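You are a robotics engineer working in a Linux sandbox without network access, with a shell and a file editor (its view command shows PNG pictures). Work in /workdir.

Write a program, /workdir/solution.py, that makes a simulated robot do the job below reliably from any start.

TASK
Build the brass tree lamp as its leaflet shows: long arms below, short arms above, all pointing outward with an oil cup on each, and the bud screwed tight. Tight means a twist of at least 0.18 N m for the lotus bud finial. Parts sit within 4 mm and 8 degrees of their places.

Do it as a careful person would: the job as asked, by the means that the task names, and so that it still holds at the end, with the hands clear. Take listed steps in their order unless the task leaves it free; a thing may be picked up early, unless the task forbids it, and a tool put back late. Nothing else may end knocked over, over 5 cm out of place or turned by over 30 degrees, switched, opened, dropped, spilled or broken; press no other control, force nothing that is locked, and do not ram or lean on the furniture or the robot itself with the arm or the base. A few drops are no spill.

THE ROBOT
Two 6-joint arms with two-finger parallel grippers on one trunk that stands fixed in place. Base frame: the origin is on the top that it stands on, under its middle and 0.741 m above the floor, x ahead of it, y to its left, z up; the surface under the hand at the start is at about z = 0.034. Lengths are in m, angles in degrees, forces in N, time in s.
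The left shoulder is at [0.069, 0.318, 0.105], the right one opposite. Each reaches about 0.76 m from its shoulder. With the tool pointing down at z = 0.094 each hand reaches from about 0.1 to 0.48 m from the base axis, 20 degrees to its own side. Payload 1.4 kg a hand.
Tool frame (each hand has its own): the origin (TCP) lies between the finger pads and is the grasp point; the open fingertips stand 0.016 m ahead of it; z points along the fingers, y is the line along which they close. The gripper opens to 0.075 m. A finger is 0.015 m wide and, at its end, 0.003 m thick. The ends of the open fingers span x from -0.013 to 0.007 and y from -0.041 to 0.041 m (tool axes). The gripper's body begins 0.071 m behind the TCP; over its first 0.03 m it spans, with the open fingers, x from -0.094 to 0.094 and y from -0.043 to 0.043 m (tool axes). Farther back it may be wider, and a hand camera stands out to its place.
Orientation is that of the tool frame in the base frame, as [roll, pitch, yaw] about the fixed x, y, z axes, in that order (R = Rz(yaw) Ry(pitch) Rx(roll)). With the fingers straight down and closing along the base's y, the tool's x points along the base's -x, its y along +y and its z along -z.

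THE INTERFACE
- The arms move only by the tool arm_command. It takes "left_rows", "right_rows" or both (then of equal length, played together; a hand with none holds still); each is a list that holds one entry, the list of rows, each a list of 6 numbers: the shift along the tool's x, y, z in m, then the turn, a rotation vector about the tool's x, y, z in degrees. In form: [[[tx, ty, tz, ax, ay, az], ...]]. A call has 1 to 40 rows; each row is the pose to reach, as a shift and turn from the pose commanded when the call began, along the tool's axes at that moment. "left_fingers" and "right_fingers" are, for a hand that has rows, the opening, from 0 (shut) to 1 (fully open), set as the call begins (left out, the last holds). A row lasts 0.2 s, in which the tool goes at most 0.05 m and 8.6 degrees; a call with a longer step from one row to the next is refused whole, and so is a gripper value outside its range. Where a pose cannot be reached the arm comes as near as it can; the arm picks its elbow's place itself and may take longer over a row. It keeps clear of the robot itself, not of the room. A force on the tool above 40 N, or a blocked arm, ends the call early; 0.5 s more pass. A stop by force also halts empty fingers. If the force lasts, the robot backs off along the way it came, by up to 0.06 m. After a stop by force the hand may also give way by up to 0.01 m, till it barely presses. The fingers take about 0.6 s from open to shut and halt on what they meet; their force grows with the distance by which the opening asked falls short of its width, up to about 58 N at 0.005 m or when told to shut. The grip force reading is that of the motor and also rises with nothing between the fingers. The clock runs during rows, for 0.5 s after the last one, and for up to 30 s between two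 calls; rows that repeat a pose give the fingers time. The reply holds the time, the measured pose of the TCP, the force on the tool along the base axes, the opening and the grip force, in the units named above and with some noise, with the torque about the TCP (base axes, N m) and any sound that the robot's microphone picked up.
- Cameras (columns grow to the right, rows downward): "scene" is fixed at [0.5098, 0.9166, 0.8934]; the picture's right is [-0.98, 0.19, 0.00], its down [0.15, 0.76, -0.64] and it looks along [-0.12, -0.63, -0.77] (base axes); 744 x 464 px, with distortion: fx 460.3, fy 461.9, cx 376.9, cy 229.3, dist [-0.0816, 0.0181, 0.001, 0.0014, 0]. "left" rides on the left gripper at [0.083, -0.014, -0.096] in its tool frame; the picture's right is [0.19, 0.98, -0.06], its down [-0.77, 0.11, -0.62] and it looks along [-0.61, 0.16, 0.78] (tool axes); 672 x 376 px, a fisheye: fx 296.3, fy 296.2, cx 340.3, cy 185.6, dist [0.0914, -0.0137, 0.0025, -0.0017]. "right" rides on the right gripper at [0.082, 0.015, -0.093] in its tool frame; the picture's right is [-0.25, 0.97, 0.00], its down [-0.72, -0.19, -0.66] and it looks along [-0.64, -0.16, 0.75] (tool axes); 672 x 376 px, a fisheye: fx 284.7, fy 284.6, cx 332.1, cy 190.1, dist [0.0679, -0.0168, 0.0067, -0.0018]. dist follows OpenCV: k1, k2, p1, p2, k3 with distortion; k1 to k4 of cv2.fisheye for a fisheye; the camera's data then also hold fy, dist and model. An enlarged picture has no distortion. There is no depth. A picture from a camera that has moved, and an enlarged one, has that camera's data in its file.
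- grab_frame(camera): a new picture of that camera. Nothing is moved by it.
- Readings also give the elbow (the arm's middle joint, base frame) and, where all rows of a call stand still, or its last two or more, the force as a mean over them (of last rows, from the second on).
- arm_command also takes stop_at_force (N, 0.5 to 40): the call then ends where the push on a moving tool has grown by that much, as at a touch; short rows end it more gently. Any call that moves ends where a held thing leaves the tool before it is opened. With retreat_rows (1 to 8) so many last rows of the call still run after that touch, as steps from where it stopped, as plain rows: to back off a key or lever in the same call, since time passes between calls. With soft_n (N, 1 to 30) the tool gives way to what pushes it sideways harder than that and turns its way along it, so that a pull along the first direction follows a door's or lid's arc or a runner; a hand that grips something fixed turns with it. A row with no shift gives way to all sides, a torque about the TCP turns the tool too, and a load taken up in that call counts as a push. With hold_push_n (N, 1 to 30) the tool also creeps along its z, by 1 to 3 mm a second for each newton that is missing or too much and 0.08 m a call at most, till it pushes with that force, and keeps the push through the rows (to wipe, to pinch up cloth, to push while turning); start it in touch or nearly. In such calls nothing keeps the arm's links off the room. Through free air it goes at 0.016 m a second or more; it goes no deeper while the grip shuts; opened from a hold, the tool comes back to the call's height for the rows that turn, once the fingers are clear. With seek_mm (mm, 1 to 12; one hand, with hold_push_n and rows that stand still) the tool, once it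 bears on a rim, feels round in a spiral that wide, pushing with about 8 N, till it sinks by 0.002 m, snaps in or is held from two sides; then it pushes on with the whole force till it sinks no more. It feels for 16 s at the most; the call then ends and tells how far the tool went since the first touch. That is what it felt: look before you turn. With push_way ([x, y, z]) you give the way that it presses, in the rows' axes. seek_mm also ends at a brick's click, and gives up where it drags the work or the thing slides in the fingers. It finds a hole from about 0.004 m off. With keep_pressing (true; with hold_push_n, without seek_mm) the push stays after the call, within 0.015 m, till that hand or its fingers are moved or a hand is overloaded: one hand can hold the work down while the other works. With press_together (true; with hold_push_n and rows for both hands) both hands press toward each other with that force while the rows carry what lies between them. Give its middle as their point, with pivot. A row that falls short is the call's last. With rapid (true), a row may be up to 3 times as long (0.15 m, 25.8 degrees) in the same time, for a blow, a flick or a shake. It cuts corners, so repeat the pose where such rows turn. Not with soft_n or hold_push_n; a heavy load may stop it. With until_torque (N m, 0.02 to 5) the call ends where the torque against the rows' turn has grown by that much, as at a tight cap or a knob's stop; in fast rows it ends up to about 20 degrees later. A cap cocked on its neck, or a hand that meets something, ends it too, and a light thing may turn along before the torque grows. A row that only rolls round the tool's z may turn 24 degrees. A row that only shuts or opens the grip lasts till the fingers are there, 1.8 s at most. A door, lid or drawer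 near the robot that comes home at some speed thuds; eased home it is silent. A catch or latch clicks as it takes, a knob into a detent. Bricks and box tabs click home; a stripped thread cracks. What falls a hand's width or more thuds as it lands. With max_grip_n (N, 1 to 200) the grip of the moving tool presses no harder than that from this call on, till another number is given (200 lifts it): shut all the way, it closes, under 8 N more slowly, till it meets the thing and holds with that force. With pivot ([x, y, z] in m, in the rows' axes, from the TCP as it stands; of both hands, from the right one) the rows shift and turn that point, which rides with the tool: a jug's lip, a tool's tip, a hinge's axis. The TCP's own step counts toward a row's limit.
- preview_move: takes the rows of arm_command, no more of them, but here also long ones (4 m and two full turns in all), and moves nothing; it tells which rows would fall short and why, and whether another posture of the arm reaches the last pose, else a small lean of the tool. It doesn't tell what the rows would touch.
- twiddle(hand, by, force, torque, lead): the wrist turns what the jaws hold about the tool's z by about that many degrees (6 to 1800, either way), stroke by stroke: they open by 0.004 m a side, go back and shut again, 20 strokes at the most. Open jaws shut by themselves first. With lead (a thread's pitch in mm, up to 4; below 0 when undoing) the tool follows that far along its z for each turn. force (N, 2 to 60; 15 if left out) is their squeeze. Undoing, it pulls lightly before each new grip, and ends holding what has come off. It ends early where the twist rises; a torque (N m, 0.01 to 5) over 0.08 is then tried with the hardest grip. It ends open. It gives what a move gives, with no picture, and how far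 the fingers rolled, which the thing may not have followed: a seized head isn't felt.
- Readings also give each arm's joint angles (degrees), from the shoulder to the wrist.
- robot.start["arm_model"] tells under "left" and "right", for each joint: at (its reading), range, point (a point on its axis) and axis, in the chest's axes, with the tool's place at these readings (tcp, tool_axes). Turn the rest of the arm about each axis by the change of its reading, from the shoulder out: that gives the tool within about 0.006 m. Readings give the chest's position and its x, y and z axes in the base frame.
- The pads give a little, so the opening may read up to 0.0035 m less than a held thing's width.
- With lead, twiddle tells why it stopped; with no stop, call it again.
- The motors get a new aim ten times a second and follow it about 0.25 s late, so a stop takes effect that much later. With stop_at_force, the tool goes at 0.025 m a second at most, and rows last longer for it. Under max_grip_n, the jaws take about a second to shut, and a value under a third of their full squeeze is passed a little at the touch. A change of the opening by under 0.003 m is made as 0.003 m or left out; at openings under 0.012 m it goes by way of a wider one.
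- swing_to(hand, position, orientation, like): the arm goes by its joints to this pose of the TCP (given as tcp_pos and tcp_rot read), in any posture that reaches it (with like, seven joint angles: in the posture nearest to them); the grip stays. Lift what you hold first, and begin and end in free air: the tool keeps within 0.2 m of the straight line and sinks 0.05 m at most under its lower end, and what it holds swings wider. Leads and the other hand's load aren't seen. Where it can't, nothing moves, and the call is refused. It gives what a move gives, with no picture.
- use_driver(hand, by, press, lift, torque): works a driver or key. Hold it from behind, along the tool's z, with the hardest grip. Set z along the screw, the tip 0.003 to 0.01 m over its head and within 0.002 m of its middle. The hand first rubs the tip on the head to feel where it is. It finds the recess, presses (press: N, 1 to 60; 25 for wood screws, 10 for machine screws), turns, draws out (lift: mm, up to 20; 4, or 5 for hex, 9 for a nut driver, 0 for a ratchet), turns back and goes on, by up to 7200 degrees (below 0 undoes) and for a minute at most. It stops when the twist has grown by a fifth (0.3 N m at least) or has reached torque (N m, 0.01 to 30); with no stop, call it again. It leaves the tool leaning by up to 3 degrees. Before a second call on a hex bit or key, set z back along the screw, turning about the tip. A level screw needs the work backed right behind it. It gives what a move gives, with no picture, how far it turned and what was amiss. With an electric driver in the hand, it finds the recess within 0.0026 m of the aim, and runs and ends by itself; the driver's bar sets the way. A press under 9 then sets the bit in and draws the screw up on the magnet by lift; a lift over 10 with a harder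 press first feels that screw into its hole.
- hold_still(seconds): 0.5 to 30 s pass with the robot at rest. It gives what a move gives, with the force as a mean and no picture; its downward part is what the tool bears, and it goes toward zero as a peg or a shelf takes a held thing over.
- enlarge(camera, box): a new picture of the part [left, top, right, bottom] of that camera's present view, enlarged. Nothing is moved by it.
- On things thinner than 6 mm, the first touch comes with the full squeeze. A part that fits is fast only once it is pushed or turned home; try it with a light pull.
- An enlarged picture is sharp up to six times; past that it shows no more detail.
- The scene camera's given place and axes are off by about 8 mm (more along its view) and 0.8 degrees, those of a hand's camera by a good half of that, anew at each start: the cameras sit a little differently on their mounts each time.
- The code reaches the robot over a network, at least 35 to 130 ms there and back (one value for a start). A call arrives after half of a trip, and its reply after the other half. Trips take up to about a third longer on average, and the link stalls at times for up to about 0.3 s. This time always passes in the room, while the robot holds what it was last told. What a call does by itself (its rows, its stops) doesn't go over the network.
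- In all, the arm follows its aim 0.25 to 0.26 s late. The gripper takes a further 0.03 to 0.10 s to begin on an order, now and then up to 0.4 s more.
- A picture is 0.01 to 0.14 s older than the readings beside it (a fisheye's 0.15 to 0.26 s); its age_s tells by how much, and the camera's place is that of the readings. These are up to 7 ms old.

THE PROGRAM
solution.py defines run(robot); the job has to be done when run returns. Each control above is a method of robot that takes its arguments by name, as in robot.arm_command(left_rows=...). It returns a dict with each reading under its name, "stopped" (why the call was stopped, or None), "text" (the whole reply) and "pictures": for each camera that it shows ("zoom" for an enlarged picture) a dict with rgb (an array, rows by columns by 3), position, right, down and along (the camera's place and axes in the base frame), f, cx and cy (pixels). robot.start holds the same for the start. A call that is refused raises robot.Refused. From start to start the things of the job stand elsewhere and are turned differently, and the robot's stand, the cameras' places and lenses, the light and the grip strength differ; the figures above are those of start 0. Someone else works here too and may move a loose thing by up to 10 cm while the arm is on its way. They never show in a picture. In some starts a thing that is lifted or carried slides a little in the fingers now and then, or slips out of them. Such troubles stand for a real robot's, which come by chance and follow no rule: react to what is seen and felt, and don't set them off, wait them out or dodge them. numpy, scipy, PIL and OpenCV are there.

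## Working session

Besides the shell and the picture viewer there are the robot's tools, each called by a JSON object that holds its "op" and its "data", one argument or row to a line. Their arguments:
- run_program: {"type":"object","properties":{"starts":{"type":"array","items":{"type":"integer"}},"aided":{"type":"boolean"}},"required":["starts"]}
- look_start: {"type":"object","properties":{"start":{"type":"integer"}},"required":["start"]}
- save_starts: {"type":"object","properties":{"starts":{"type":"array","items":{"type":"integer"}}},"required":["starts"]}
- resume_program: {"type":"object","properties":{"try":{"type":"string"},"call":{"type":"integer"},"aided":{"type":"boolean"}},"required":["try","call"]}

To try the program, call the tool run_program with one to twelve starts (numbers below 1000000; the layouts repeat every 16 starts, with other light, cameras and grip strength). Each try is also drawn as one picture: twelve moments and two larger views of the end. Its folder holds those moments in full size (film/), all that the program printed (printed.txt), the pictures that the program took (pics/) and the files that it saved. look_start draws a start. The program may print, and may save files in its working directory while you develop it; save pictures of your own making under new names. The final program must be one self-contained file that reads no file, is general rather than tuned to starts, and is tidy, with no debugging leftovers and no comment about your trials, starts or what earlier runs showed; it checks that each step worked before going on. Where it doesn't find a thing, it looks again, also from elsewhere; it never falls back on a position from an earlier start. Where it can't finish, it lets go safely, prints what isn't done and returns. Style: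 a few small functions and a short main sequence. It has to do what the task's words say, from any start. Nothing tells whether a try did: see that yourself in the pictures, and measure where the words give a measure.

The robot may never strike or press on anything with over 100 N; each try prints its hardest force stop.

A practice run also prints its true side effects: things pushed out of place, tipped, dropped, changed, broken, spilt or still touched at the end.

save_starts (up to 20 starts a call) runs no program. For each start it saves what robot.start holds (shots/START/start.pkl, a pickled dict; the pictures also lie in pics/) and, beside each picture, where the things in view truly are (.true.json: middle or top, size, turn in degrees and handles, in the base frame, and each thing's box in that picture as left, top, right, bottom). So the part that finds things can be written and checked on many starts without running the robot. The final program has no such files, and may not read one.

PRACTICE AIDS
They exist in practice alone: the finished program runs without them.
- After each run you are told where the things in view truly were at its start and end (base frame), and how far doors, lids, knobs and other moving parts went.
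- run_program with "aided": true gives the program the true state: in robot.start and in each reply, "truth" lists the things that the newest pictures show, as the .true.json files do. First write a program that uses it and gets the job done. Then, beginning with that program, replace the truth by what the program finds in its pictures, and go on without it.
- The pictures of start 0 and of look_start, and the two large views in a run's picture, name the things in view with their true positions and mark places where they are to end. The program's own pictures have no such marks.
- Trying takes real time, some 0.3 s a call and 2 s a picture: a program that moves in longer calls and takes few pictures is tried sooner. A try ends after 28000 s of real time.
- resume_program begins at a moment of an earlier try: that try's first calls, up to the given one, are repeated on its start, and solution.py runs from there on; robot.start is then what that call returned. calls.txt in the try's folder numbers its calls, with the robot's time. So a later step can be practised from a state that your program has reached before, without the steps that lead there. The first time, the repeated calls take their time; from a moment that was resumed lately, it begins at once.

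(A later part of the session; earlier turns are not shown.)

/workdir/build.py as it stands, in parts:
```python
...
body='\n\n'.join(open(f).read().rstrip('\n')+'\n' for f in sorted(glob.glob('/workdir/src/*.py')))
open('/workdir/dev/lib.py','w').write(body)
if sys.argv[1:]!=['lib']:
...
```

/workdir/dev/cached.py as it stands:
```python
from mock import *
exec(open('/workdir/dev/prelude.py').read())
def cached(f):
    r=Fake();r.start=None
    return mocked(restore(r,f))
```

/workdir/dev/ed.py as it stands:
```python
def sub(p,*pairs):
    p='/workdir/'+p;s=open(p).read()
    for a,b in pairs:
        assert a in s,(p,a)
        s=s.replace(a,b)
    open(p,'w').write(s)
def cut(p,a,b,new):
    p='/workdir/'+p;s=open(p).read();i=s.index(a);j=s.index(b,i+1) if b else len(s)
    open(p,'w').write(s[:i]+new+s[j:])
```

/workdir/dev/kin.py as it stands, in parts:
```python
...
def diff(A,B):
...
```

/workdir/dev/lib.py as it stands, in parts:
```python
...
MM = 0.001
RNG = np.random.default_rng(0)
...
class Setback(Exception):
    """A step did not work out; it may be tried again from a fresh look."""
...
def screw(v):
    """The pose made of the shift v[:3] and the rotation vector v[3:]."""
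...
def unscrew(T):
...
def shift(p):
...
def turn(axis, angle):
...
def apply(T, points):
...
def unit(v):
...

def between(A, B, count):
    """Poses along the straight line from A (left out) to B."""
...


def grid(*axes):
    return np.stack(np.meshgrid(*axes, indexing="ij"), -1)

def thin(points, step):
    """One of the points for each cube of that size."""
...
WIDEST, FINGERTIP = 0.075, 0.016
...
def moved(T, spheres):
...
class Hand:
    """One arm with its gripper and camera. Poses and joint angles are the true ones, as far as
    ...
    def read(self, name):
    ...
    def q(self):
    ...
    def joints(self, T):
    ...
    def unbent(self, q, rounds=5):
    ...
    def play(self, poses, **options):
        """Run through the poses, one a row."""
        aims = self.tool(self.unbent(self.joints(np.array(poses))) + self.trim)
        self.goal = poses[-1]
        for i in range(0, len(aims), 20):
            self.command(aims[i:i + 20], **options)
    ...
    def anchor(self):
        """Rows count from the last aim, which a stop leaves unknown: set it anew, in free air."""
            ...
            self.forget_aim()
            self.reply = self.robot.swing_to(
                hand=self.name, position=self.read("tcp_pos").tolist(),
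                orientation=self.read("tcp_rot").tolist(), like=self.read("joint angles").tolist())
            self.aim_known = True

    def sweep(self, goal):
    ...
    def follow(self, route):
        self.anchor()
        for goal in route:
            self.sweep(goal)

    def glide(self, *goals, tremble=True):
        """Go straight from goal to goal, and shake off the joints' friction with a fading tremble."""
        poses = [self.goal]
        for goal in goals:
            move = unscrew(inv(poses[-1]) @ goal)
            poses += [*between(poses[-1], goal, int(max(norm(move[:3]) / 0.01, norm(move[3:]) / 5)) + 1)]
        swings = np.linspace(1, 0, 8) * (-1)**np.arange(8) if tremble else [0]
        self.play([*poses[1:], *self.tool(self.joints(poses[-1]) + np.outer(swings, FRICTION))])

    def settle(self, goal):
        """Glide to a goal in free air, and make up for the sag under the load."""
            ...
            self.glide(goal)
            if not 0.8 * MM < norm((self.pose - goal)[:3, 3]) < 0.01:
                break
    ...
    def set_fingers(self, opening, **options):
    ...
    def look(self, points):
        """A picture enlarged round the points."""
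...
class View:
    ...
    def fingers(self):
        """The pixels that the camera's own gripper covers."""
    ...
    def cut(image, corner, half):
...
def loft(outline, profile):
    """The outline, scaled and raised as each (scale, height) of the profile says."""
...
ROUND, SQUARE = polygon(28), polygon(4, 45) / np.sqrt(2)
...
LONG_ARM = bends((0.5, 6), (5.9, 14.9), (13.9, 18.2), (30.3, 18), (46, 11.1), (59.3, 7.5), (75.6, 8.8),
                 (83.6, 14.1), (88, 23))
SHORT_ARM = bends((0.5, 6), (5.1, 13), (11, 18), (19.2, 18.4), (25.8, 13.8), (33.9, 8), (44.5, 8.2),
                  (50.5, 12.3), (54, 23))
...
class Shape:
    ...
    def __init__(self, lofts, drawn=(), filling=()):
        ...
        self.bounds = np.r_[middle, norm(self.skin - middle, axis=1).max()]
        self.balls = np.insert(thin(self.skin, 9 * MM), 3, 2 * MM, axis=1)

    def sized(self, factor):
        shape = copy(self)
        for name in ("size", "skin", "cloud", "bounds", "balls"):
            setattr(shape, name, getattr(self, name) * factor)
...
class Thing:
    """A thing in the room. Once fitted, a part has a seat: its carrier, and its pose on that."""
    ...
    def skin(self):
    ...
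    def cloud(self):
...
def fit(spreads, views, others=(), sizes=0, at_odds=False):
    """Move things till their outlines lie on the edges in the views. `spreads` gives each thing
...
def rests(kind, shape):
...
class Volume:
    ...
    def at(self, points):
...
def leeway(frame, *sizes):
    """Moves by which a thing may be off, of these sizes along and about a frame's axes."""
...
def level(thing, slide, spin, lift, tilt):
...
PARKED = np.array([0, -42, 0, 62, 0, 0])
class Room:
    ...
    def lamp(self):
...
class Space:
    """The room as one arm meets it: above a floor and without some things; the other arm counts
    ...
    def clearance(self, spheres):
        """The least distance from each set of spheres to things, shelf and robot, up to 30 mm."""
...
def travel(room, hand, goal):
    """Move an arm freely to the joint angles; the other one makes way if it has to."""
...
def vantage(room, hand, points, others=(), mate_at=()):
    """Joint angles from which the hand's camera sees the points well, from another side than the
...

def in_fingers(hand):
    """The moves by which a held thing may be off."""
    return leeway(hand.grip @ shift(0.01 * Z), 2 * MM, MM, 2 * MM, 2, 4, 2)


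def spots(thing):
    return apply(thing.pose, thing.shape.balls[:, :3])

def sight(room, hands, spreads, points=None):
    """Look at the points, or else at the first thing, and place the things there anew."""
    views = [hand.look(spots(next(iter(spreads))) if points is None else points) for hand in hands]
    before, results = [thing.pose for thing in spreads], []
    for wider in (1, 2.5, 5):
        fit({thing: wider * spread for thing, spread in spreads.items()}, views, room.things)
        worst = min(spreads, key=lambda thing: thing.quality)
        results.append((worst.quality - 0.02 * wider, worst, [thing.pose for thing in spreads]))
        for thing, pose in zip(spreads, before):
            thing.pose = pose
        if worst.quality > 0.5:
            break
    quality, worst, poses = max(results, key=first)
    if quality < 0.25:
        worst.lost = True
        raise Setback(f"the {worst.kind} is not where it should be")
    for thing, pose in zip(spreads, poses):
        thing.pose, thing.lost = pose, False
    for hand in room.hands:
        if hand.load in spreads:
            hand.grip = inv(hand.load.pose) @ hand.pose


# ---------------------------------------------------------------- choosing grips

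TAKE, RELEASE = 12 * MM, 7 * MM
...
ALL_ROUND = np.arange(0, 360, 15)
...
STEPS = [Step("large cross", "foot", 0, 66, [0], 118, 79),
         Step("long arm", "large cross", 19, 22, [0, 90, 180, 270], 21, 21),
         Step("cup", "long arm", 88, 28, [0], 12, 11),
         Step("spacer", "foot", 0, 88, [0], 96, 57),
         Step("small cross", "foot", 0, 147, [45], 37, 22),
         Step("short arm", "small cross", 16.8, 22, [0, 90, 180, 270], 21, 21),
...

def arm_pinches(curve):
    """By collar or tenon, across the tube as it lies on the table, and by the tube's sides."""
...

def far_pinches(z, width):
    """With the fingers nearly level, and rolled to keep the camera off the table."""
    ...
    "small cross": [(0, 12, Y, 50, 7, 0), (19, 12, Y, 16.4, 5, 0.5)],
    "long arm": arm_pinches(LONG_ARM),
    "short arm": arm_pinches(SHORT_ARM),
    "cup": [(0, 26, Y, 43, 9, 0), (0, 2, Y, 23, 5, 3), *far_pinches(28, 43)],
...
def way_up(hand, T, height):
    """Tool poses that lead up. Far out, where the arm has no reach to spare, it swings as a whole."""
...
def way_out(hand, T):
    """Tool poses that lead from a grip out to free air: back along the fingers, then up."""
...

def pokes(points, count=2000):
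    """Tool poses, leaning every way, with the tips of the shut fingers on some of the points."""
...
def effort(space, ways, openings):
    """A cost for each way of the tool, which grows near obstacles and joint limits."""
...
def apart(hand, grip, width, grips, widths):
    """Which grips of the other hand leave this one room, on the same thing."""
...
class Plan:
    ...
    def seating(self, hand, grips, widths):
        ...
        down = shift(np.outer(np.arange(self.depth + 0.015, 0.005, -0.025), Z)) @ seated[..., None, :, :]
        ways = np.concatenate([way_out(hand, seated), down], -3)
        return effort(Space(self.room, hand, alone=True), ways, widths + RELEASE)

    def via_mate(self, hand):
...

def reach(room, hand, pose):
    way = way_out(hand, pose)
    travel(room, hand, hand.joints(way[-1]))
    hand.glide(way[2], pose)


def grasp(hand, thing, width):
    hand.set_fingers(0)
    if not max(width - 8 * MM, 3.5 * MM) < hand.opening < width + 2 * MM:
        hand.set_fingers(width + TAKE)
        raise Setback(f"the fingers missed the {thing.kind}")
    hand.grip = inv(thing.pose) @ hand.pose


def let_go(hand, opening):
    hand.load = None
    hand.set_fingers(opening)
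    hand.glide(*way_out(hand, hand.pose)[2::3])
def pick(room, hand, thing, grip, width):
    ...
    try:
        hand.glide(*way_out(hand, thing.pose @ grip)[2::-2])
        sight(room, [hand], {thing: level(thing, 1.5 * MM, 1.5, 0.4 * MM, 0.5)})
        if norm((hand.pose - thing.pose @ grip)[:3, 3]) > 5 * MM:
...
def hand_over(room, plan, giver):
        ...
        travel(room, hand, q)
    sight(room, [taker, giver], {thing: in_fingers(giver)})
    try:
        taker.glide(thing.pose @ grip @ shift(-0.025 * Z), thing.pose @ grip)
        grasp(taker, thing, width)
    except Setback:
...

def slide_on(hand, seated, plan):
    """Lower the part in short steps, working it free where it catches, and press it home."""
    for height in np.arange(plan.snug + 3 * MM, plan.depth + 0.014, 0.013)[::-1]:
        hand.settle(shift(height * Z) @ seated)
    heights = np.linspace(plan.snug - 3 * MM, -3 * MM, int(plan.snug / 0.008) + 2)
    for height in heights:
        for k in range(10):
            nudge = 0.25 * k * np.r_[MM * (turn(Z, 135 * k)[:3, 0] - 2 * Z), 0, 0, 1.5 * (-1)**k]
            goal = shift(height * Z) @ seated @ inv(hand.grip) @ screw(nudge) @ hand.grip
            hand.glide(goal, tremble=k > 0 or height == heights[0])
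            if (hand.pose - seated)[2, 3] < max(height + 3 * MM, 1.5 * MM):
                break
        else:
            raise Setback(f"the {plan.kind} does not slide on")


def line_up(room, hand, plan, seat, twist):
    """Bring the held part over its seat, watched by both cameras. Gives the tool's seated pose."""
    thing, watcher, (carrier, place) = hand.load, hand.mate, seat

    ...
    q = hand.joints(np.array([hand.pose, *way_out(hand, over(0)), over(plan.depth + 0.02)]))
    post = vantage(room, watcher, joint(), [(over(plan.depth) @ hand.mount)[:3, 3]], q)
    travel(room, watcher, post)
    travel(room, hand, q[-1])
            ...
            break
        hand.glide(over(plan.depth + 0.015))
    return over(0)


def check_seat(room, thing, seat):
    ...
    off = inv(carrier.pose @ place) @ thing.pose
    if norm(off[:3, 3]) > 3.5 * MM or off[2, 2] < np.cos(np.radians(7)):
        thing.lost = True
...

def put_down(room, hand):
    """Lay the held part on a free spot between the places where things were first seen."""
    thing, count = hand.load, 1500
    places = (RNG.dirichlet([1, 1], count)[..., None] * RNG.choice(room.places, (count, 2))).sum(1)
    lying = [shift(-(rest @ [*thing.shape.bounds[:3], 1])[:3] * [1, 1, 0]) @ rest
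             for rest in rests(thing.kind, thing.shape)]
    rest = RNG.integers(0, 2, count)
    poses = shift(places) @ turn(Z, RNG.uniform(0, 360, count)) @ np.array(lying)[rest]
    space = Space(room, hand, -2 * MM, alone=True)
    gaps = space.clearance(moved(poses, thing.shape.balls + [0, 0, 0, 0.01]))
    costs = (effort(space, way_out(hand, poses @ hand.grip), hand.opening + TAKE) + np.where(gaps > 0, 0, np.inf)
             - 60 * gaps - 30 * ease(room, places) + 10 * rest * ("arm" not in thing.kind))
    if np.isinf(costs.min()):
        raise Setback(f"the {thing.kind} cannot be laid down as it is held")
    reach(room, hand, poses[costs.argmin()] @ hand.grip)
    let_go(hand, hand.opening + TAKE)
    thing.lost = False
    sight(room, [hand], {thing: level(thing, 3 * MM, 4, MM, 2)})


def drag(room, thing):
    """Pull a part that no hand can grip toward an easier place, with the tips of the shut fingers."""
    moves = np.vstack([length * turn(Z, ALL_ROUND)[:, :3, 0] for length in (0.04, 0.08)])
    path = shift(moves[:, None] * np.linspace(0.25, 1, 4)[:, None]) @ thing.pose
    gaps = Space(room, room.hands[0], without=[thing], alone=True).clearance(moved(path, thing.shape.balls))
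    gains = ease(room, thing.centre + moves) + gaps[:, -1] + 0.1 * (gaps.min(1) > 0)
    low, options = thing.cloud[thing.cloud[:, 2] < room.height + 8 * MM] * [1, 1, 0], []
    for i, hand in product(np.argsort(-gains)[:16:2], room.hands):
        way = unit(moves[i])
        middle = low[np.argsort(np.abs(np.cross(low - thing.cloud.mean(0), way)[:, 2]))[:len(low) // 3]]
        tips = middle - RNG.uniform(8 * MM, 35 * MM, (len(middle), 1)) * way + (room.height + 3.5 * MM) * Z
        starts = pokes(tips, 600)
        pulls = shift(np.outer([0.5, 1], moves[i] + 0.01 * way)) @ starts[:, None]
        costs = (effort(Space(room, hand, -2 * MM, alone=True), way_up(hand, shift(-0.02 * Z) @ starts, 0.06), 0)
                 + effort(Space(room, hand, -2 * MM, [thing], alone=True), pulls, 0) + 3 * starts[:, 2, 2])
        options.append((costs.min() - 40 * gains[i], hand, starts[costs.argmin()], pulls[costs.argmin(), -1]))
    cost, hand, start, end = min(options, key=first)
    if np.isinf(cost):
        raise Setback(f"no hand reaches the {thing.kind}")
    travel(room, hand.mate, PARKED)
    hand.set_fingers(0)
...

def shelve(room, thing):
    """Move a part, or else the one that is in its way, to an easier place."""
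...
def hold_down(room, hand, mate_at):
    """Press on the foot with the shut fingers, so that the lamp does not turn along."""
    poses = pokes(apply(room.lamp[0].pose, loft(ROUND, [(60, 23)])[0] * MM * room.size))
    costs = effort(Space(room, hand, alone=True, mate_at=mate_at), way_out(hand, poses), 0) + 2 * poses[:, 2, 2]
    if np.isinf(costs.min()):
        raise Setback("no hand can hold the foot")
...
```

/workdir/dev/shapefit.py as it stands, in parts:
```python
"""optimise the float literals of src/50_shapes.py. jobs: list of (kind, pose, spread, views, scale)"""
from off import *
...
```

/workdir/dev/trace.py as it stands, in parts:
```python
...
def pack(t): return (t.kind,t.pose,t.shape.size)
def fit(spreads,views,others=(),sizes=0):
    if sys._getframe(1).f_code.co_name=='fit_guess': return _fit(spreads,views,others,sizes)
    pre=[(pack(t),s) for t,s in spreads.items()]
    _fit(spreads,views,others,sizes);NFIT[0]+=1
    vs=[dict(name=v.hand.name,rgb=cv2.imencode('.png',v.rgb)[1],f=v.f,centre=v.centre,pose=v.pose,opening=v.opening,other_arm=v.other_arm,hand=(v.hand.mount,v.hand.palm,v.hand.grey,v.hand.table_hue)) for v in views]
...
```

View /workdir/view/m.png

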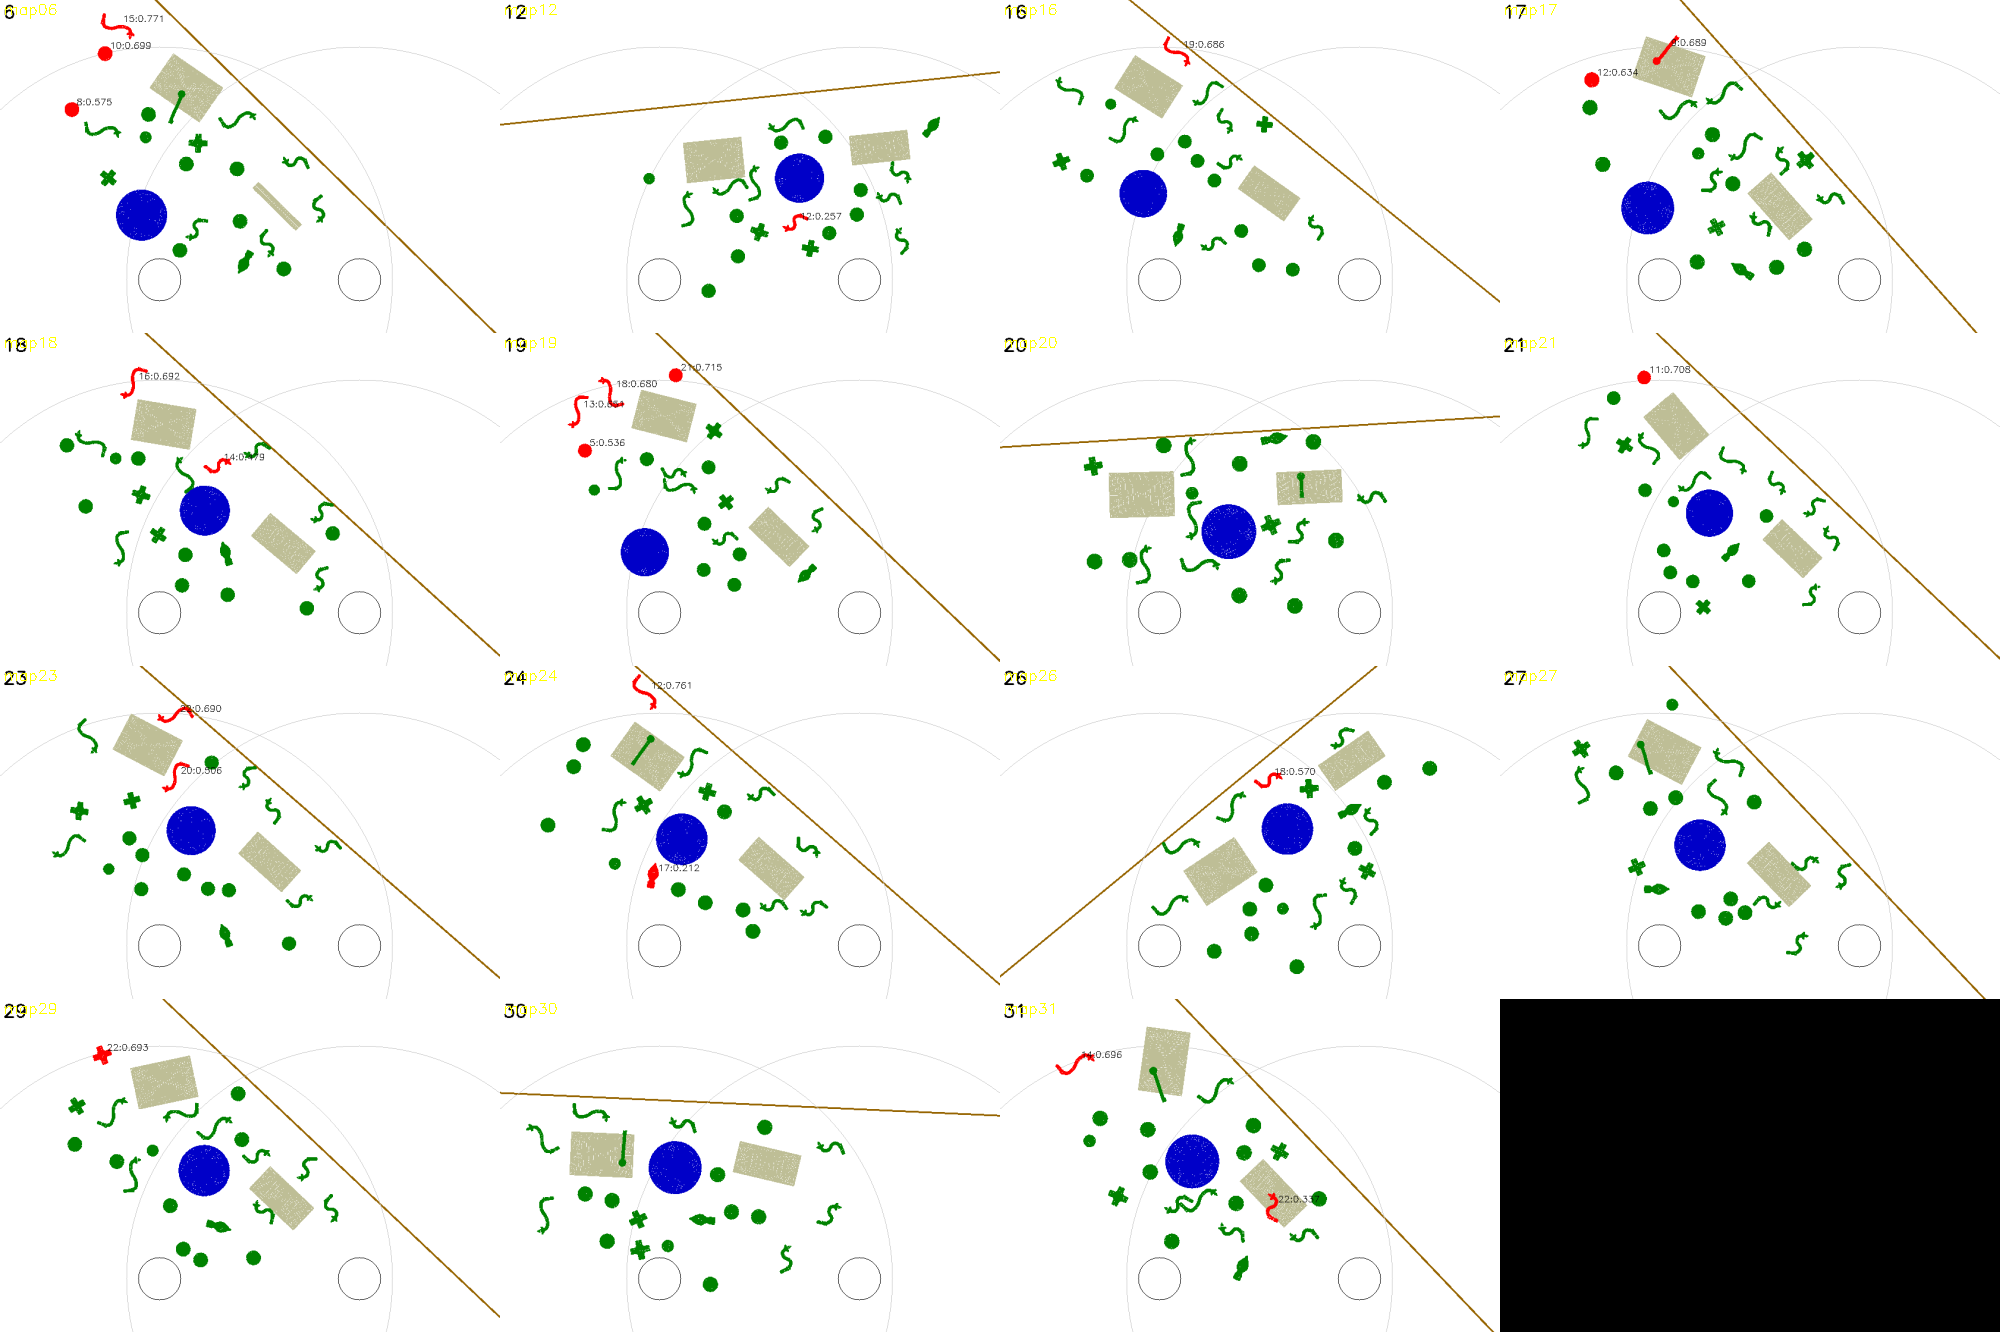

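```bash
cd /workdir && python3 mont.py 3 480 /tmp/z??.png
```

```text
(no output)
```

View /workdir/view/m.png

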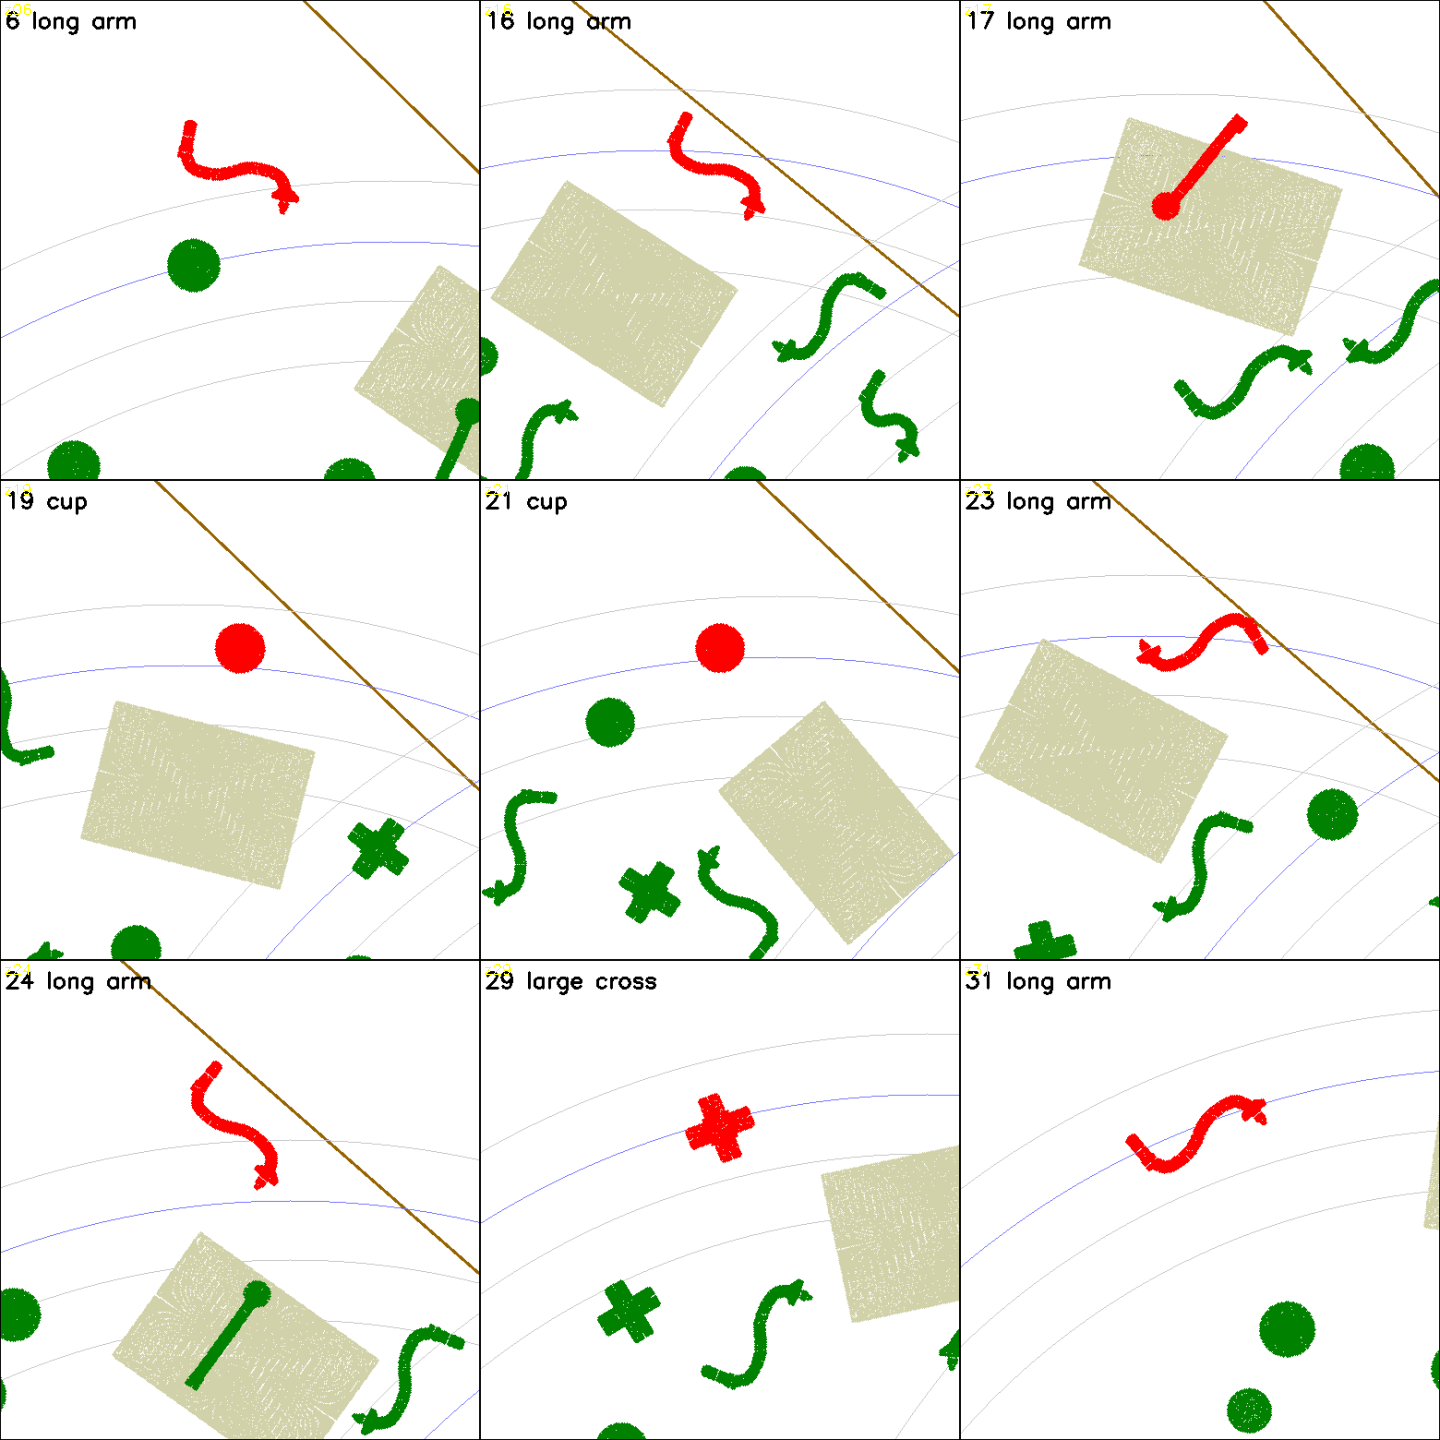

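```bash
cd /workdir/dev && export OMP_NUM_THREADS=1 && cat > /tmp/e.py <<'E'
import sys;sys.path.insert(0,'/workdir/dev')
from ed import *
cut('src/10_geometry.py','def between(','def grid(','''def through(poses, length, angle):
    """Poses on the straight way from each pose to the next, at most that length and angle apart."""
    steps = []
    for A, B in zip(poses, poses[1:]):
        move = unscrew(inv(A) @ B)
        count = int(max(norm(move[:3]) / length, norm(move[3:]) / angle)) + 1
        steps += [*A @ screw(np.outer(np.arange(1, count + 1) / count, move))]
    return np.array(steps)


''')
sub('src/20_arm.py',
('''        self.goal = poses[-1]
        for i in''','''        aims, self.goal = through([self.aim, *aims], 0.049, 8.5), poses[-1]
        for i in'''),
('''            self.reply = self.robot.swing_to(
                hand=self.name, position=self.read("tcp_pos").tolist(),
                orientation=self.read("tcp_rot").tolist(), like=self.read("joint angles").tolist())
            self.aim_known = True
''','''            with suppress(self.robot.Refused):
                self.reply = self.robot.swing_to(
                    hand=self.name, position=self.read("tcp_pos").tolist(),
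                    orientation=self.read("tcp_rot").tolist(), like=self.read("joint angles").tolist())
                self.aim_known = True
'''),
('''        self.anchor()
        for goal in route:''','''        self.anchor()
        self.trim = np.zeros(6)
        for goal in route:'''),
('''        poses = [self.goal]
        for goal in goals:
            move = unscrew(inv(poses[-1]) @ goal)
            poses += [*between(poses[-1], goal, int(max(norm(move[:3]) / 0.01, norm(move[3:]) / 5)) + 1)]
''','''        poses = through([self.goal, *goals], 0.01, 5)
'''),
('self.play([*poses[1:], *self.tool','self.play([*poses, *self.tool'),
('[:3, 3]) < 0.01:','[:3, 3]) < 0.015:'))
cut('src/75_sight.py','def in_fingers','def spots','''def in_fingers(hand):
    """The moves by which a held thing may be off."""
    return leeway(hand.grip @ shift(0.01 * Z), 1.2 * MM, 0.5 * MM, 1.2 * MM, 3, 4, 3)


''')
cut('src/75_sight.py','def sight(',None,'''def sight(room, hands, spreads, points=None):
    """Look at the points, or else at the first thing, and place the things there anew."""
    things = list(spreads)
    views = [hand.look(spots(things[0]) if points is None else points) for hand in hands]
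    before, results = [thing.pose for thing in things], []
    for wider in (1, 2, 3, 4, 6, 6):
        fit({thing: wider * spreads[thing] for thing in things}, views, room.things, at_odds=len(views) > 1)
        qualities = [thing.quality for thing in things]
        results.append((np.mean(qualities) - 0.01 * wider, qualities, [thing.pose for thing in things]))
        for thing, pose in zip(things, before):
            thing.pose = pose
        if min(qualities) > 0.7:
            break
    _, qualities, poses = max(results, key=first)
    for thing, quality, least in zip(things, qualities, (0.42, 0.28)):
        thing.lost = quality < least
        if thing.lost:
            raise Setback(f"the {thing.kind} is not where it should be")
    for thing, pose in zip(things, poses):
        thing.pose = pose
    for hand in room.hands:
        if hand.load in things:
            hand.grip = inv(hand.load.pose) @ hand.pose
''')
sub('dev/trace.py',('def fit(spreads,views,others=(),sizes=0):','def fit(spreads,views,others=(),sizes=0,at_odds=False):'),('_fit(spreads,views,others,sizes);NFIT','_fit(spreads,views,others,sizes,at_odds);NFIT'))
E
python3 /tmp/e.py; cd /workdir; python3 build.py lib; cd dev; cat > /tmp/c.py <<'E'
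import sys;sys.path.insert(0,'/workdir/dev')
from lib import *
for c in (LONG_ARM,SHORT_ARM):
    t=np.linspace(0,1,400);p=c(t);s=np.r_[0,np.cumsum(norm(np.diff(p,axis=0),axis=1))]
    for u in np.arange(.1,.95,.05):
        d=c(u,1);k=norm(np.cross(d,c(u,2)))/norm(d)**3
        s0=np.interp(u,t,s);m=abs(s-s0)<7;q=p[m][:,[0,2]];q=q-q.mean(0);v=np.linalg.svd(q)[2][1]
        print('%.2f x%.0f R%.0f sag%.1f'%(u,c(u)[0],1/k,np.ptp(q@v)),end=' | ')
    print()
E
python3 /tmp/c.py
```

```text
0.10 x5 R15 sag1.8 | 0.15 x7 R8 sag2.1 | 0.20 x10 R14 sag1.8 | 0.25 x14 R55 sag0.8 | 0.30 x20 R50 sag0.5 | 0.35 x27 R35 sag0.7 | 0.40 x34 R38 sag0.6 | 0.45 x40 R120 sag0.3 | 0.50 x46 R61 sag0.4 | 0.55 x51 R30 sag0.8 | 0.60 x56 R34 sag0.7 | 0.65 x63 R63 sag0.4 | 0.70 x69 R62 sag0.4 | 0.75 x76 R26 sag1.1 | 0.80 x80 R12 sag1.8 | 0.85 x83 R11 sag2.0 | 0.90 x84 R26 sag1.2 | 
0.10 x4 R49 sag0.7 | 0.15 x6 R20 sag1.4 | 0.20 x8 R12 sag1.8 | 0.25 x11 R11 sag1.9 | 0.30 x14 R14 sag1.9 | 0.35 x18 R12 sag1.9 | 0.40 x21 R10 sag1.9 | 0.45 x23 R20 sag1.4 | 0.50 x26 R145 sag0.5 | 0.55 x29 R28 sag1.1 | 0.60 x32 R13 sag1.7 | 0.65 x36 R15 sag1.6 | 0.70 x40 R24 sag1.2 | 0.75 x45 R23 sag1.6 | 0.80 x48 R9 sag2.3 | 0.85 x50 R8 sag2.3 | 0.90 x51 R18 sag1.8 | 
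```

```bash
cd /workdir/dev && export OMP_NUM_THREADS=1 && cat > /tmp/e.py <<'E'
import sys;sys.path.insert(0,'/workdir/dev')
from ed import *
cut('src/80_plan.py','def arm_pinches','def far_pinches','''def arm_pinches(curve, straights):
    """By collar, tenon or dish, by the tube's sides, and across it where it is too straight to roll."""
    pinches = [(0, 6.5, Y, 10, 4, 0), (0, 4.5, X, 10, 3.7, 0.3), (0, -12, X, 8, 3.7, 1)]
    pinches += [(curve(1)[0], 26.5, turn(Z, angle)[:3, 1], 21, 4, 12) for angle in range(0, 180, 20)]
    for t, angle in [*product(straights, [90]), *product([0.3, 0.45, 0.65], [0]), *product(straights[:2], [-35, 35])]:
        x, _, z = curve(t)
        line = turn(unit(curve(t, 1)), angle)[:3, 1]
        pinches.append((x, z, line, 10, 3.7 + 2.5 * t if angle == 90 else 7, x / 40 + 0.4 * bool(angle)))
    return pinches


''')
sub('src/80_plan.py',('arm_pinches(LONG_ARM)','arm_pinches(LONG_ARM, [0.31, 0.45, 0.68])'),('arm_pinches(SHORT_ARM)','arm_pinches(SHORT_ARM, [0.13, 0.5, 0.7])'),
('''        ways = np.concatenate([way_out(hand, seated), down], -3)
        return effort(Space(self.room, hand, alone=True), ways, widths + RELEASE)
''','''        space, widths = Space(self.room, hand, alone=True), np.broadcast_to(widths, seated.shape[:-2])
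        costs = effort(space, np.concatenate([way_out(hand, seated), down], -3), widths + RELEASE)
        able = np.isfinite(costs)
        costs[able] = np.maximum(costs[able], effort(space, down[able], widths[able] - 5 * MM))
        return costs
'''))
cut('src/80_plan.py','def pokes(','@cache','''def pokes(space, points):
    """Free tool poses, leaning every way, with the tips of the shut fingers on some of the points."""
    found = []
    for _ in range(60):
        heading, tilt, roll = RNG.uniform([0, 110, 0], [360, 180, 360], (5000, 3)).T
        poses = shift(RNG.choice(points, 5000)) @ turn(Z, heading) @ turn(Y, tilt) @ turn(Z, roll) @ shift(-FINGERTIP * Z)
        found += [*poses[np.isfinite(effort(space, poses[:, None], 0))]]
        if len(found) > 600:
            break
    return np.reshape(found, (-1, 4, 4))


''')
sub('src/88_screw.py',('''    poses = pokes(apply(room.lamp[0].pose, loft(ROUND, [(60, 23)])[0] * MM * room.size))
    costs = effort(Space(room, hand, alone=True, mate_at=mate_at), way_out(hand, poses), 0) + 2 * poses[:, 2, 2]
    if np.isinf(costs.min()):''','''    space = Space(room, hand, alone=True, mate_at=mate_at)
    poses = pokes(space, apply(room.lamp[0].pose, loft(ROUND, [(60, 23)])[0] * MM * room.size))
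    costs = effort(space, way_out(hand, poses), 0) + 2 * poses[:, 2, 2]
    if np.isinf(costs).all():'''))
cut('src/85_handle.py','def reach(','def let_go','''def reach(room, hand, pose):
    way = way_out(hand, pose)
    travel(room, hand, hand.joints(way[-1]))
    hand.settle(way[2])
    hand.glide(pose)


def grasp(hand, thing, grip, width):
    """Shut the fingers, which centre the part and turn it flat to their pads."""
    hand.set_fingers(0)
    if not max(width - 8 * MM, 3.5 * MM) < hand.opening < width + 6 * MM:
        hand.set_fingers(width + TAKE)
        raise Setback(f"the fingers missed the {thing.kind}")
    hand.grip = grip @ screw(unscrew(inv(thing.pose @ grip) @ hand.pose) * [1, 0, 1, 0, 1, 0])


''')
sub('src/85_handle.py',
('''        hand.glide(*way_out(hand, thing.pose @ grip)[2::-2])
''','''        hand.settle(way_out(hand, thing.pose @ grip)[2])
        hand.glide(thing.pose @ grip)
'''),
('grasp(hand, thing, width)','grasp(hand, thing, grip, width)'),('grasp(taker, thing, width)','grasp(taker, thing, grip, width)'),
('{thing: in_fingers(giver)}','{thing: level(thing, 1.5 * MM, 3, 1.5 * MM, 3)}'),
('''        taker.glide(thing.pose @ grip @ shift(-0.025 * Z), thing.pose @ grip)
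''','''        taker.settle(thing.pose @ grip @ shift(-0.025 * Z))
        taker.glide(thing.pose @ grip)
'''),
('''    post = vantage(room, watcher, joint(), [(over(plan.depth) @ hand.mount)[:3, 3]], q)
''','''    eyes = [over(plan.depth) @ hand.mount] + [watcher.pose @ watcher.mount] * bool(room.failures)
    post, before = vantage(room, watcher, joint(), np.array(eyes)[:, :3, 3], q), carrier.pose
'''),
('''        hand.glide(over(plan.depth + 0.015))
    return over(0)''','''        hand.glide(over(plan.depth + 0.015))
    for part in set(room.lamp) - {carrier}:
        part.pose = shift((carrier.pose - before)[:3, 3] * [1, 1, 0]) @ part.pose
    return over(0)'''),
('if norm(off[:3, 3]) > 3.5 * MM or','if norm(off[:3, 3] * [0.5, 0.5, 1]) > 4 * MM or'))
cut('src/85_handle.py','def slide_on','def line_up','''def slide_on(hand, seated, plan):
    """Lower the part in short steps. Where it catches, shake it, and then lift it and try aside."""
    for height in np.arange(plan.snug + 3 * MM, plan.depth + 0.014, 0.013)[::-1]:
        hand.settle(shift(height * Z) @ seated)
    heights, aim = np.linspace(plan.snug - 4 * MM, -1.5 * MM, int(plan.snug / 0.008) + 2), seated
    for height in heights:
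        for k in range(12):
            if k > 1:
                aside = np.r_[0.8 * MM * np.sqrt(k) * turn(Z, 137.5 * k)[:3, 0], 0, 0, 3 * np.sin(2 * k)]
                aim = seated @ inv(hand.grip) @ screw(aside) @ hand.grip
                hand.glide(shift(2 * MM * Z) @ hand.pose, shift(((hand.pose - seated)[2, 3] + 3 * MM) * Z) @ aim)
            hand.glide(shift(height * Z) @ aim, tremble=k > 0 or height == heights[0])
            if (hand.pose - seated)[2, 3] < max(height + 2.5 * MM, 2 * MM):
                break
        else:
            raise Setback(f"the {plan.kind} does not slide on")


''')
cut('src/87_clear.py','def put_down','def shelve','''def put_down(room, hand):
    """Lay the held part, as flat as the grip allows, on a spot that stays free and easy to get at."""
    thing, count = hand.load, 4000
    places = (RNG.dirichlet([1, 1], count)[..., None] * RNG.choice(room.places, (count, 2))).sum(1)
    rest, tilts = RNG.integers(0, 2, count), RNG.choice([0, 0, 15, 40, 80], count)
    poses = (turn(Z, RNG.uniform(0, 360, count)) @ turn(Y, tilts) @ turn(Z, RNG.uniform(0, 360, count))
             @ np.array([*rests(thing.kind, thing.shape)])[rest] @ shift(-thing.shape.bounds[:3]))
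    poses = shift(places - np.outer(apply(poses, thing.shape.hull)[..., 2].min(1), Z)) @ poses
    later = bare(room, STEPS)
    later.things += room.loose
    space = Space(later, hand, -2 * MM, alone=True)
    gaps = space.clearance(moved(poses, thing.shape.balls + [0, 0, 0, 0.01]))
    costs = (effort(space, way_out(hand, poses @ hand.grip), hand.opening + TAKE) + np.where(gaps > 0, 0, np.inf)
             - 60 * gaps - 30 * ease(room, places) + 10 * rest * ("arm" not in thing.kind) + tilts / 5)
    if np.isinf(costs.min()):
        raise Setback(f"the {thing.kind} cannot be laid down as it is held")
    reach(room, hand, poses[costs.argmin()] @ hand.grip)
    let_go(hand, hand.opening + TAKE)
    sight(room, [hand], {thing: level(thing, 3 * MM, 4, MM, 2)})


def strokes(room, hand, thing, moves):
    """For each move of a part, the best stroke of the shut fingers: its cost, start and end."""
    low = thing.cloud[thing.cloud[:, 2] < room.height + 0.012]
    space, past = (Space(room, hand, -2 * MM, without, alone=True) for without in ([], [thing]))
    tips = RNG.normal(RNG.choice(low, 3000), [0.012, 0.012, 0]).clip([-1, -1, room.height + 3.5 * MM])
    starts = pokes(space, tips)
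    costs = effort(space, way_up(hand, shift(-0.01 * Z) @ starts, 0.06), 0) + 3 * starts[:, 2, 2]
    tips = (starts @ shift(FINGERTIP * Z))[:, None, :3, 3]
    for move in moves:
        way = unit(move)
        ahead = (low - tips) @ way
        ahead = np.where((norm(np.cross(low - tips, way), axis=2) < 1.5 * MM) & (ahead > 0), ahead, 1).min(1)
        lever = np.abs(np.cross(thing.cloud.mean(0) - tips[:, 0], way)[:, 2])
        worth = costs + 80 * lever + 200 * (tips[:, 0, 2] - room.height) + np.where(ahead < 0.03, 0, np.inf)
        best = np.argsort(worth)[:min(30, np.isfinite(worth).sum())]
        ways = shift((move + np.outer(ahead[best] / 2, way))[:, None] * [[0.5], [1]]) @ starts[best, None]
        totals = worth[best] + effort(past, np.concatenate([ways, way_up(hand, ways[:, -1], 0.05)], 1), 0)
        yield min(zip(totals, starts[best], ways[:, -1]), key=first, default=(np.inf, None, None))


def drag(room, thing):
    """Push a part that no hand can grip toward an easier place, with the tips of the shut fingers."""
    moves = np.vstack([length * turn(Z, ALL_ROUND)[:, :3, 0] for length in (0.025, 0.05, 0.08)])
    paths = shift(moves[:, None] * np.linspace(0.25, 1, 4)[:, None]) @ thing.pose
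    gaps = Space(room, room.hands[0], without=[thing], alone=True).clearance(moved(paths, thing.shape.balls))
    handy = [np.isfinite(best_pick(bare(room, []), Thing(thing.kind, thing.shape, path[-1]))[0]) for path in paths]
    gains = ease(room, thing.centre + moves) + 0.5 * gaps[:, -1] + 0.1 * (gaps.min(1) > 0) + 0.05 * np.array(handy)
    options = [(cost - 50 * gain, hand, start, end) for hand in room.hands
               for gain, (cost, start, end) in zip(gains, strokes(room, hand, thing, moves))]
    cost, hand, start, end = min(options, key=first)
    if np.isinf(cost):
        raise Setback(f"no hand reaches the {thing.kind}")
    travel(room, hand.mate, PARKED)
    hand.set_fingers(0)
    travel(room, hand, hand.joints(way_up(hand, start, 0.05)[-1]))
    before = thing.pose
    sight(room, [hand], {thing: level(thing, 2 * MM, 2, 0.6 * MM, 0.5)})
    start, thing.lost = shift((thing.pose - before)[:3, 3] * [1, 1, 0]) @ start, True
    hand.settle(way_up(hand, start, 0.05)[0])
    hand.glide(start)
    hand.glide(end, way_up(hand, end, 0.05)[-1])


''')
sub('src/50_shapes.py',('''        self.balls = np.insert(''','''        self.hull = thin(self.skin[ConvexHull(self.skin).vertices], 3 * MM)
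        self.balls = np.insert('''),('"bounds", "balls"):','"bounds", "hull", "balls"):'))
E
python3 /tmp/e.py; cd /workdir; python3 build.py lib; cd dev; cat > t_drag.py <<'E'
from zmap import *
import lib
lib.sight=lambda *a,**k:None
for f in sys.argv[1:]:
    room=cached(f);rise(room);t=far(room);room.things=[o for o in room.things if o is t or o not in room.loose];ex=[];p0=t.pose
    _g=lib.Hand.glide;last=[]
    def gl(self,*g,**k): last[:]=[self.goal,g[0]];_g(self,*g,**k)
    lib.Hand.glide=gl
    for k in range(7):
        c,h,g,w=best_pick(room,t)
        if np.isfinite(c): print(f,t.kind,'pick cost %.1f w %.0f'%(c,w*1e3),(g[:3,3]*1e3).round());break
        t0=time.process_time()
        try: drag(room,t)
        except Setback as e: print(f,e,'%.0fs'%(time.process_time()-t0));break
        a,b=[(T@shift(FINGERTIP*Z))[:3,3] for T in last];ex.append([a,b]);t.pose=shift((b-a)*.8)@t.pose
        print(f,'drag',((b-a)*1e3).round(),'tipz %.1f'%((a[2]-room.height)*1e3),'pitch %.0f'%np.degrees(np.arcsin(-last[0][2,2])),room.hands[0].joints(last[0]).round(),'%.0fs'%(time.process_time()-t0))
    lib.Hand.glide=_g;t.pose=p0
    cv2.imwrite(f'/tmp/z{int(f):02d}.png',zdraw(room,t,label=f,extra=ex)[...,::-1])
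E
A="6 16 17 19 21" B="23 24 29 31 18" ./all.sh t_drag.py
```

```text
6 no hand reaches the long arm 13s
16 drag [-91. -24.  -0.] tipz 9.3 pitch 41 [ -9.  75. -60.  28.   9.  91.] 28s
16 long arm pick cost 3.1 w 20 [84. 10. 32.]
17 long arm pick cost 3.0 w 22 [99.  6. 35.]
19 cup pick cost 3.1 w 39 [ 5.  8. 34.]
21 drag [-47.  82.   0.] tipz 3.5 pitch 36 [ -1.  70. -49.  16.  -4.  68.] 21s
21 cup pick cost 1.0 w 40 [ 9. -0. 34.]
23 drag [-0. 38. -0.] tipz 3.5 pitch 41 [-11.  66. -40.  15.   7.  85.] 27s
23 drag [-47. -81.   0.] tipz 6.7 pitch 43 [ -4.  71. -54.  26.   5.  88.] 28s
23 drag [-91. -24.  -0.] tipz 4.6 pitch 47 [ -9.  66. -48.  29.  -1.  78.] 27s
23 long arm pick cost 1.1 w 9 [45.  9. 10.]
24 drag [-64. -64.   0.] tipz 10.1 pitch 41 [  2.  74. -59.  26.  -7. 104.] 17s
24 drag [-76. -44.  -0.] tipz 7.9 pitch 44 [  1.  65. -46.  24.   3. -74.] 28s
24 long arm pick cost 3.5 w 21 [91. 10. 34.]
29 drag [-64.  64.   0.] tipz 6.5 pitch 41 [  9.  73. -58.  26.  -5.  84.] 15s
29 large cross pick cost 1.1 w 17 [ -0. -27.  21.]
31 drag [-82. -47.   0.] tipz 8.0 pitch 37 [ 23.  71. -54.  20.   6. -64.] 20s
31 long arm pick cost 1.5 w 9 [36.  9. 18.]
18 drag [-77.  45.   0.] tipz 8.3 pitch 39 [  5.  71. -54.  23.  17. -90.] 22s
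18 long arm pick cost 2.4 w 9 [29.  8. 18.]
```

```bash
cd /workdir/dev && export OMP_NUM_THREADS=1 && cat > /tmp/c.py <<'E'
import sys;sys.path.insert(0,'/workdir/dev')
from zmap import *
for f in (6,24):
    room=cached(f);rise(room);t=far(room);room.things=[o for o in room.things if o is t or o not in room.loose];h=room.hands[0]
    print(h.errors[:12].round(3));r=lambda p:norm((p-h.stand[:3,3])[...,:2],axis=-1)
    print('dish',r(apply(t.pose,np.array([[88,0,26.5],[88,0,40],[88,0,20],[20,0,18]])*MM*room.size))*1e3)
    way=unit((t.centre-h.stand[:3,3])*[1,1,0])
    for z in (3.5,10,16):
        tips=h.stand[:3,3]+np.outer(np.linspace(.73,.79,100),way)+(room.height+z*MM)*Z
        sp=Space(room,h,-2*MM,[t],alone=True);P=pokes(sp,tips);R=r((P@shift(FINGERTIP*Z))[:,:3,3])
        for i in np.argsort(-R)[:3]:
            q=h.joints(P[i]);print(z,'%.0f'%(R[i]*1e3),q.round(),h.unbent(q).round(),(sp.gaps(q[None],0)*1e3).round(1),effort(sp,way_up(h,shift(-.01*Z)@P[i:i+1],.06),0))
E
python3 /tmp/c.py
```

```text
[ 0.   -0.   -0.    0.02 -0.85  0.8  -0.49  0.12 -0.21  0.06 -0.36  1.01]
dish [741.17 728.23 747.41 772.09]
16 730 [ -0.  80. -55.  -2.  29.  76.] [ -1.  80. -56.  -1.  29.  75.] [[  2.9   8.1 486.7 224.5]] [1.17]
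[-0.01  0.    0.    0.16 -0.82 -0.09 -0.68  0.16 -0.34 -3.21  1.46 -3.11]
dish [720.14 709.78 725.16 772.6 ]
3.5 730 [  3.  75. -58.  19.  13. -71.] [  4.  78. -67.  26.  12. -68.] [[  1.1   2.1 478.1 216.4]] [0.88]
10 742 [  3.  76. -59.  11.  12. -51.] [  4.  80. -67.  18.  10. -48.] [[  2.1   2.2 483.7 219.8]] [0.9]
10 741 [  3.  76. -59.  20.  12. -99.] [  4.  79. -67.  27.  11. -96.] [[  3.8   9.9 478.3 216.1]] [0.85]
10 740 [  0.  76. -59.  16.  -3.  81.] [  1.  80. -68.  23.  -4.  84.] [[  1.3   9.2 480.9 217.6]] [0.95]
16 751 [  2.  76. -57.   7.  14. -56.] [  3.  80. -66.  14.  13. -53.] [[  1.3   6.5 484.6 221.6]] [0.88]
16 749 [  0.  77. -59.  12.  -2.  85.] [  1.  80. -67.  19.  -4.  88.] [[  1.5  15.3 482.9 219.2]] [0.96]
16 748 [  2.  75. -56.  10.  -8.  79.] [  2.  79. -64.  17.  -9.  82.] [[  1.4  14.8 480.9 220.1]] [0.81]
```

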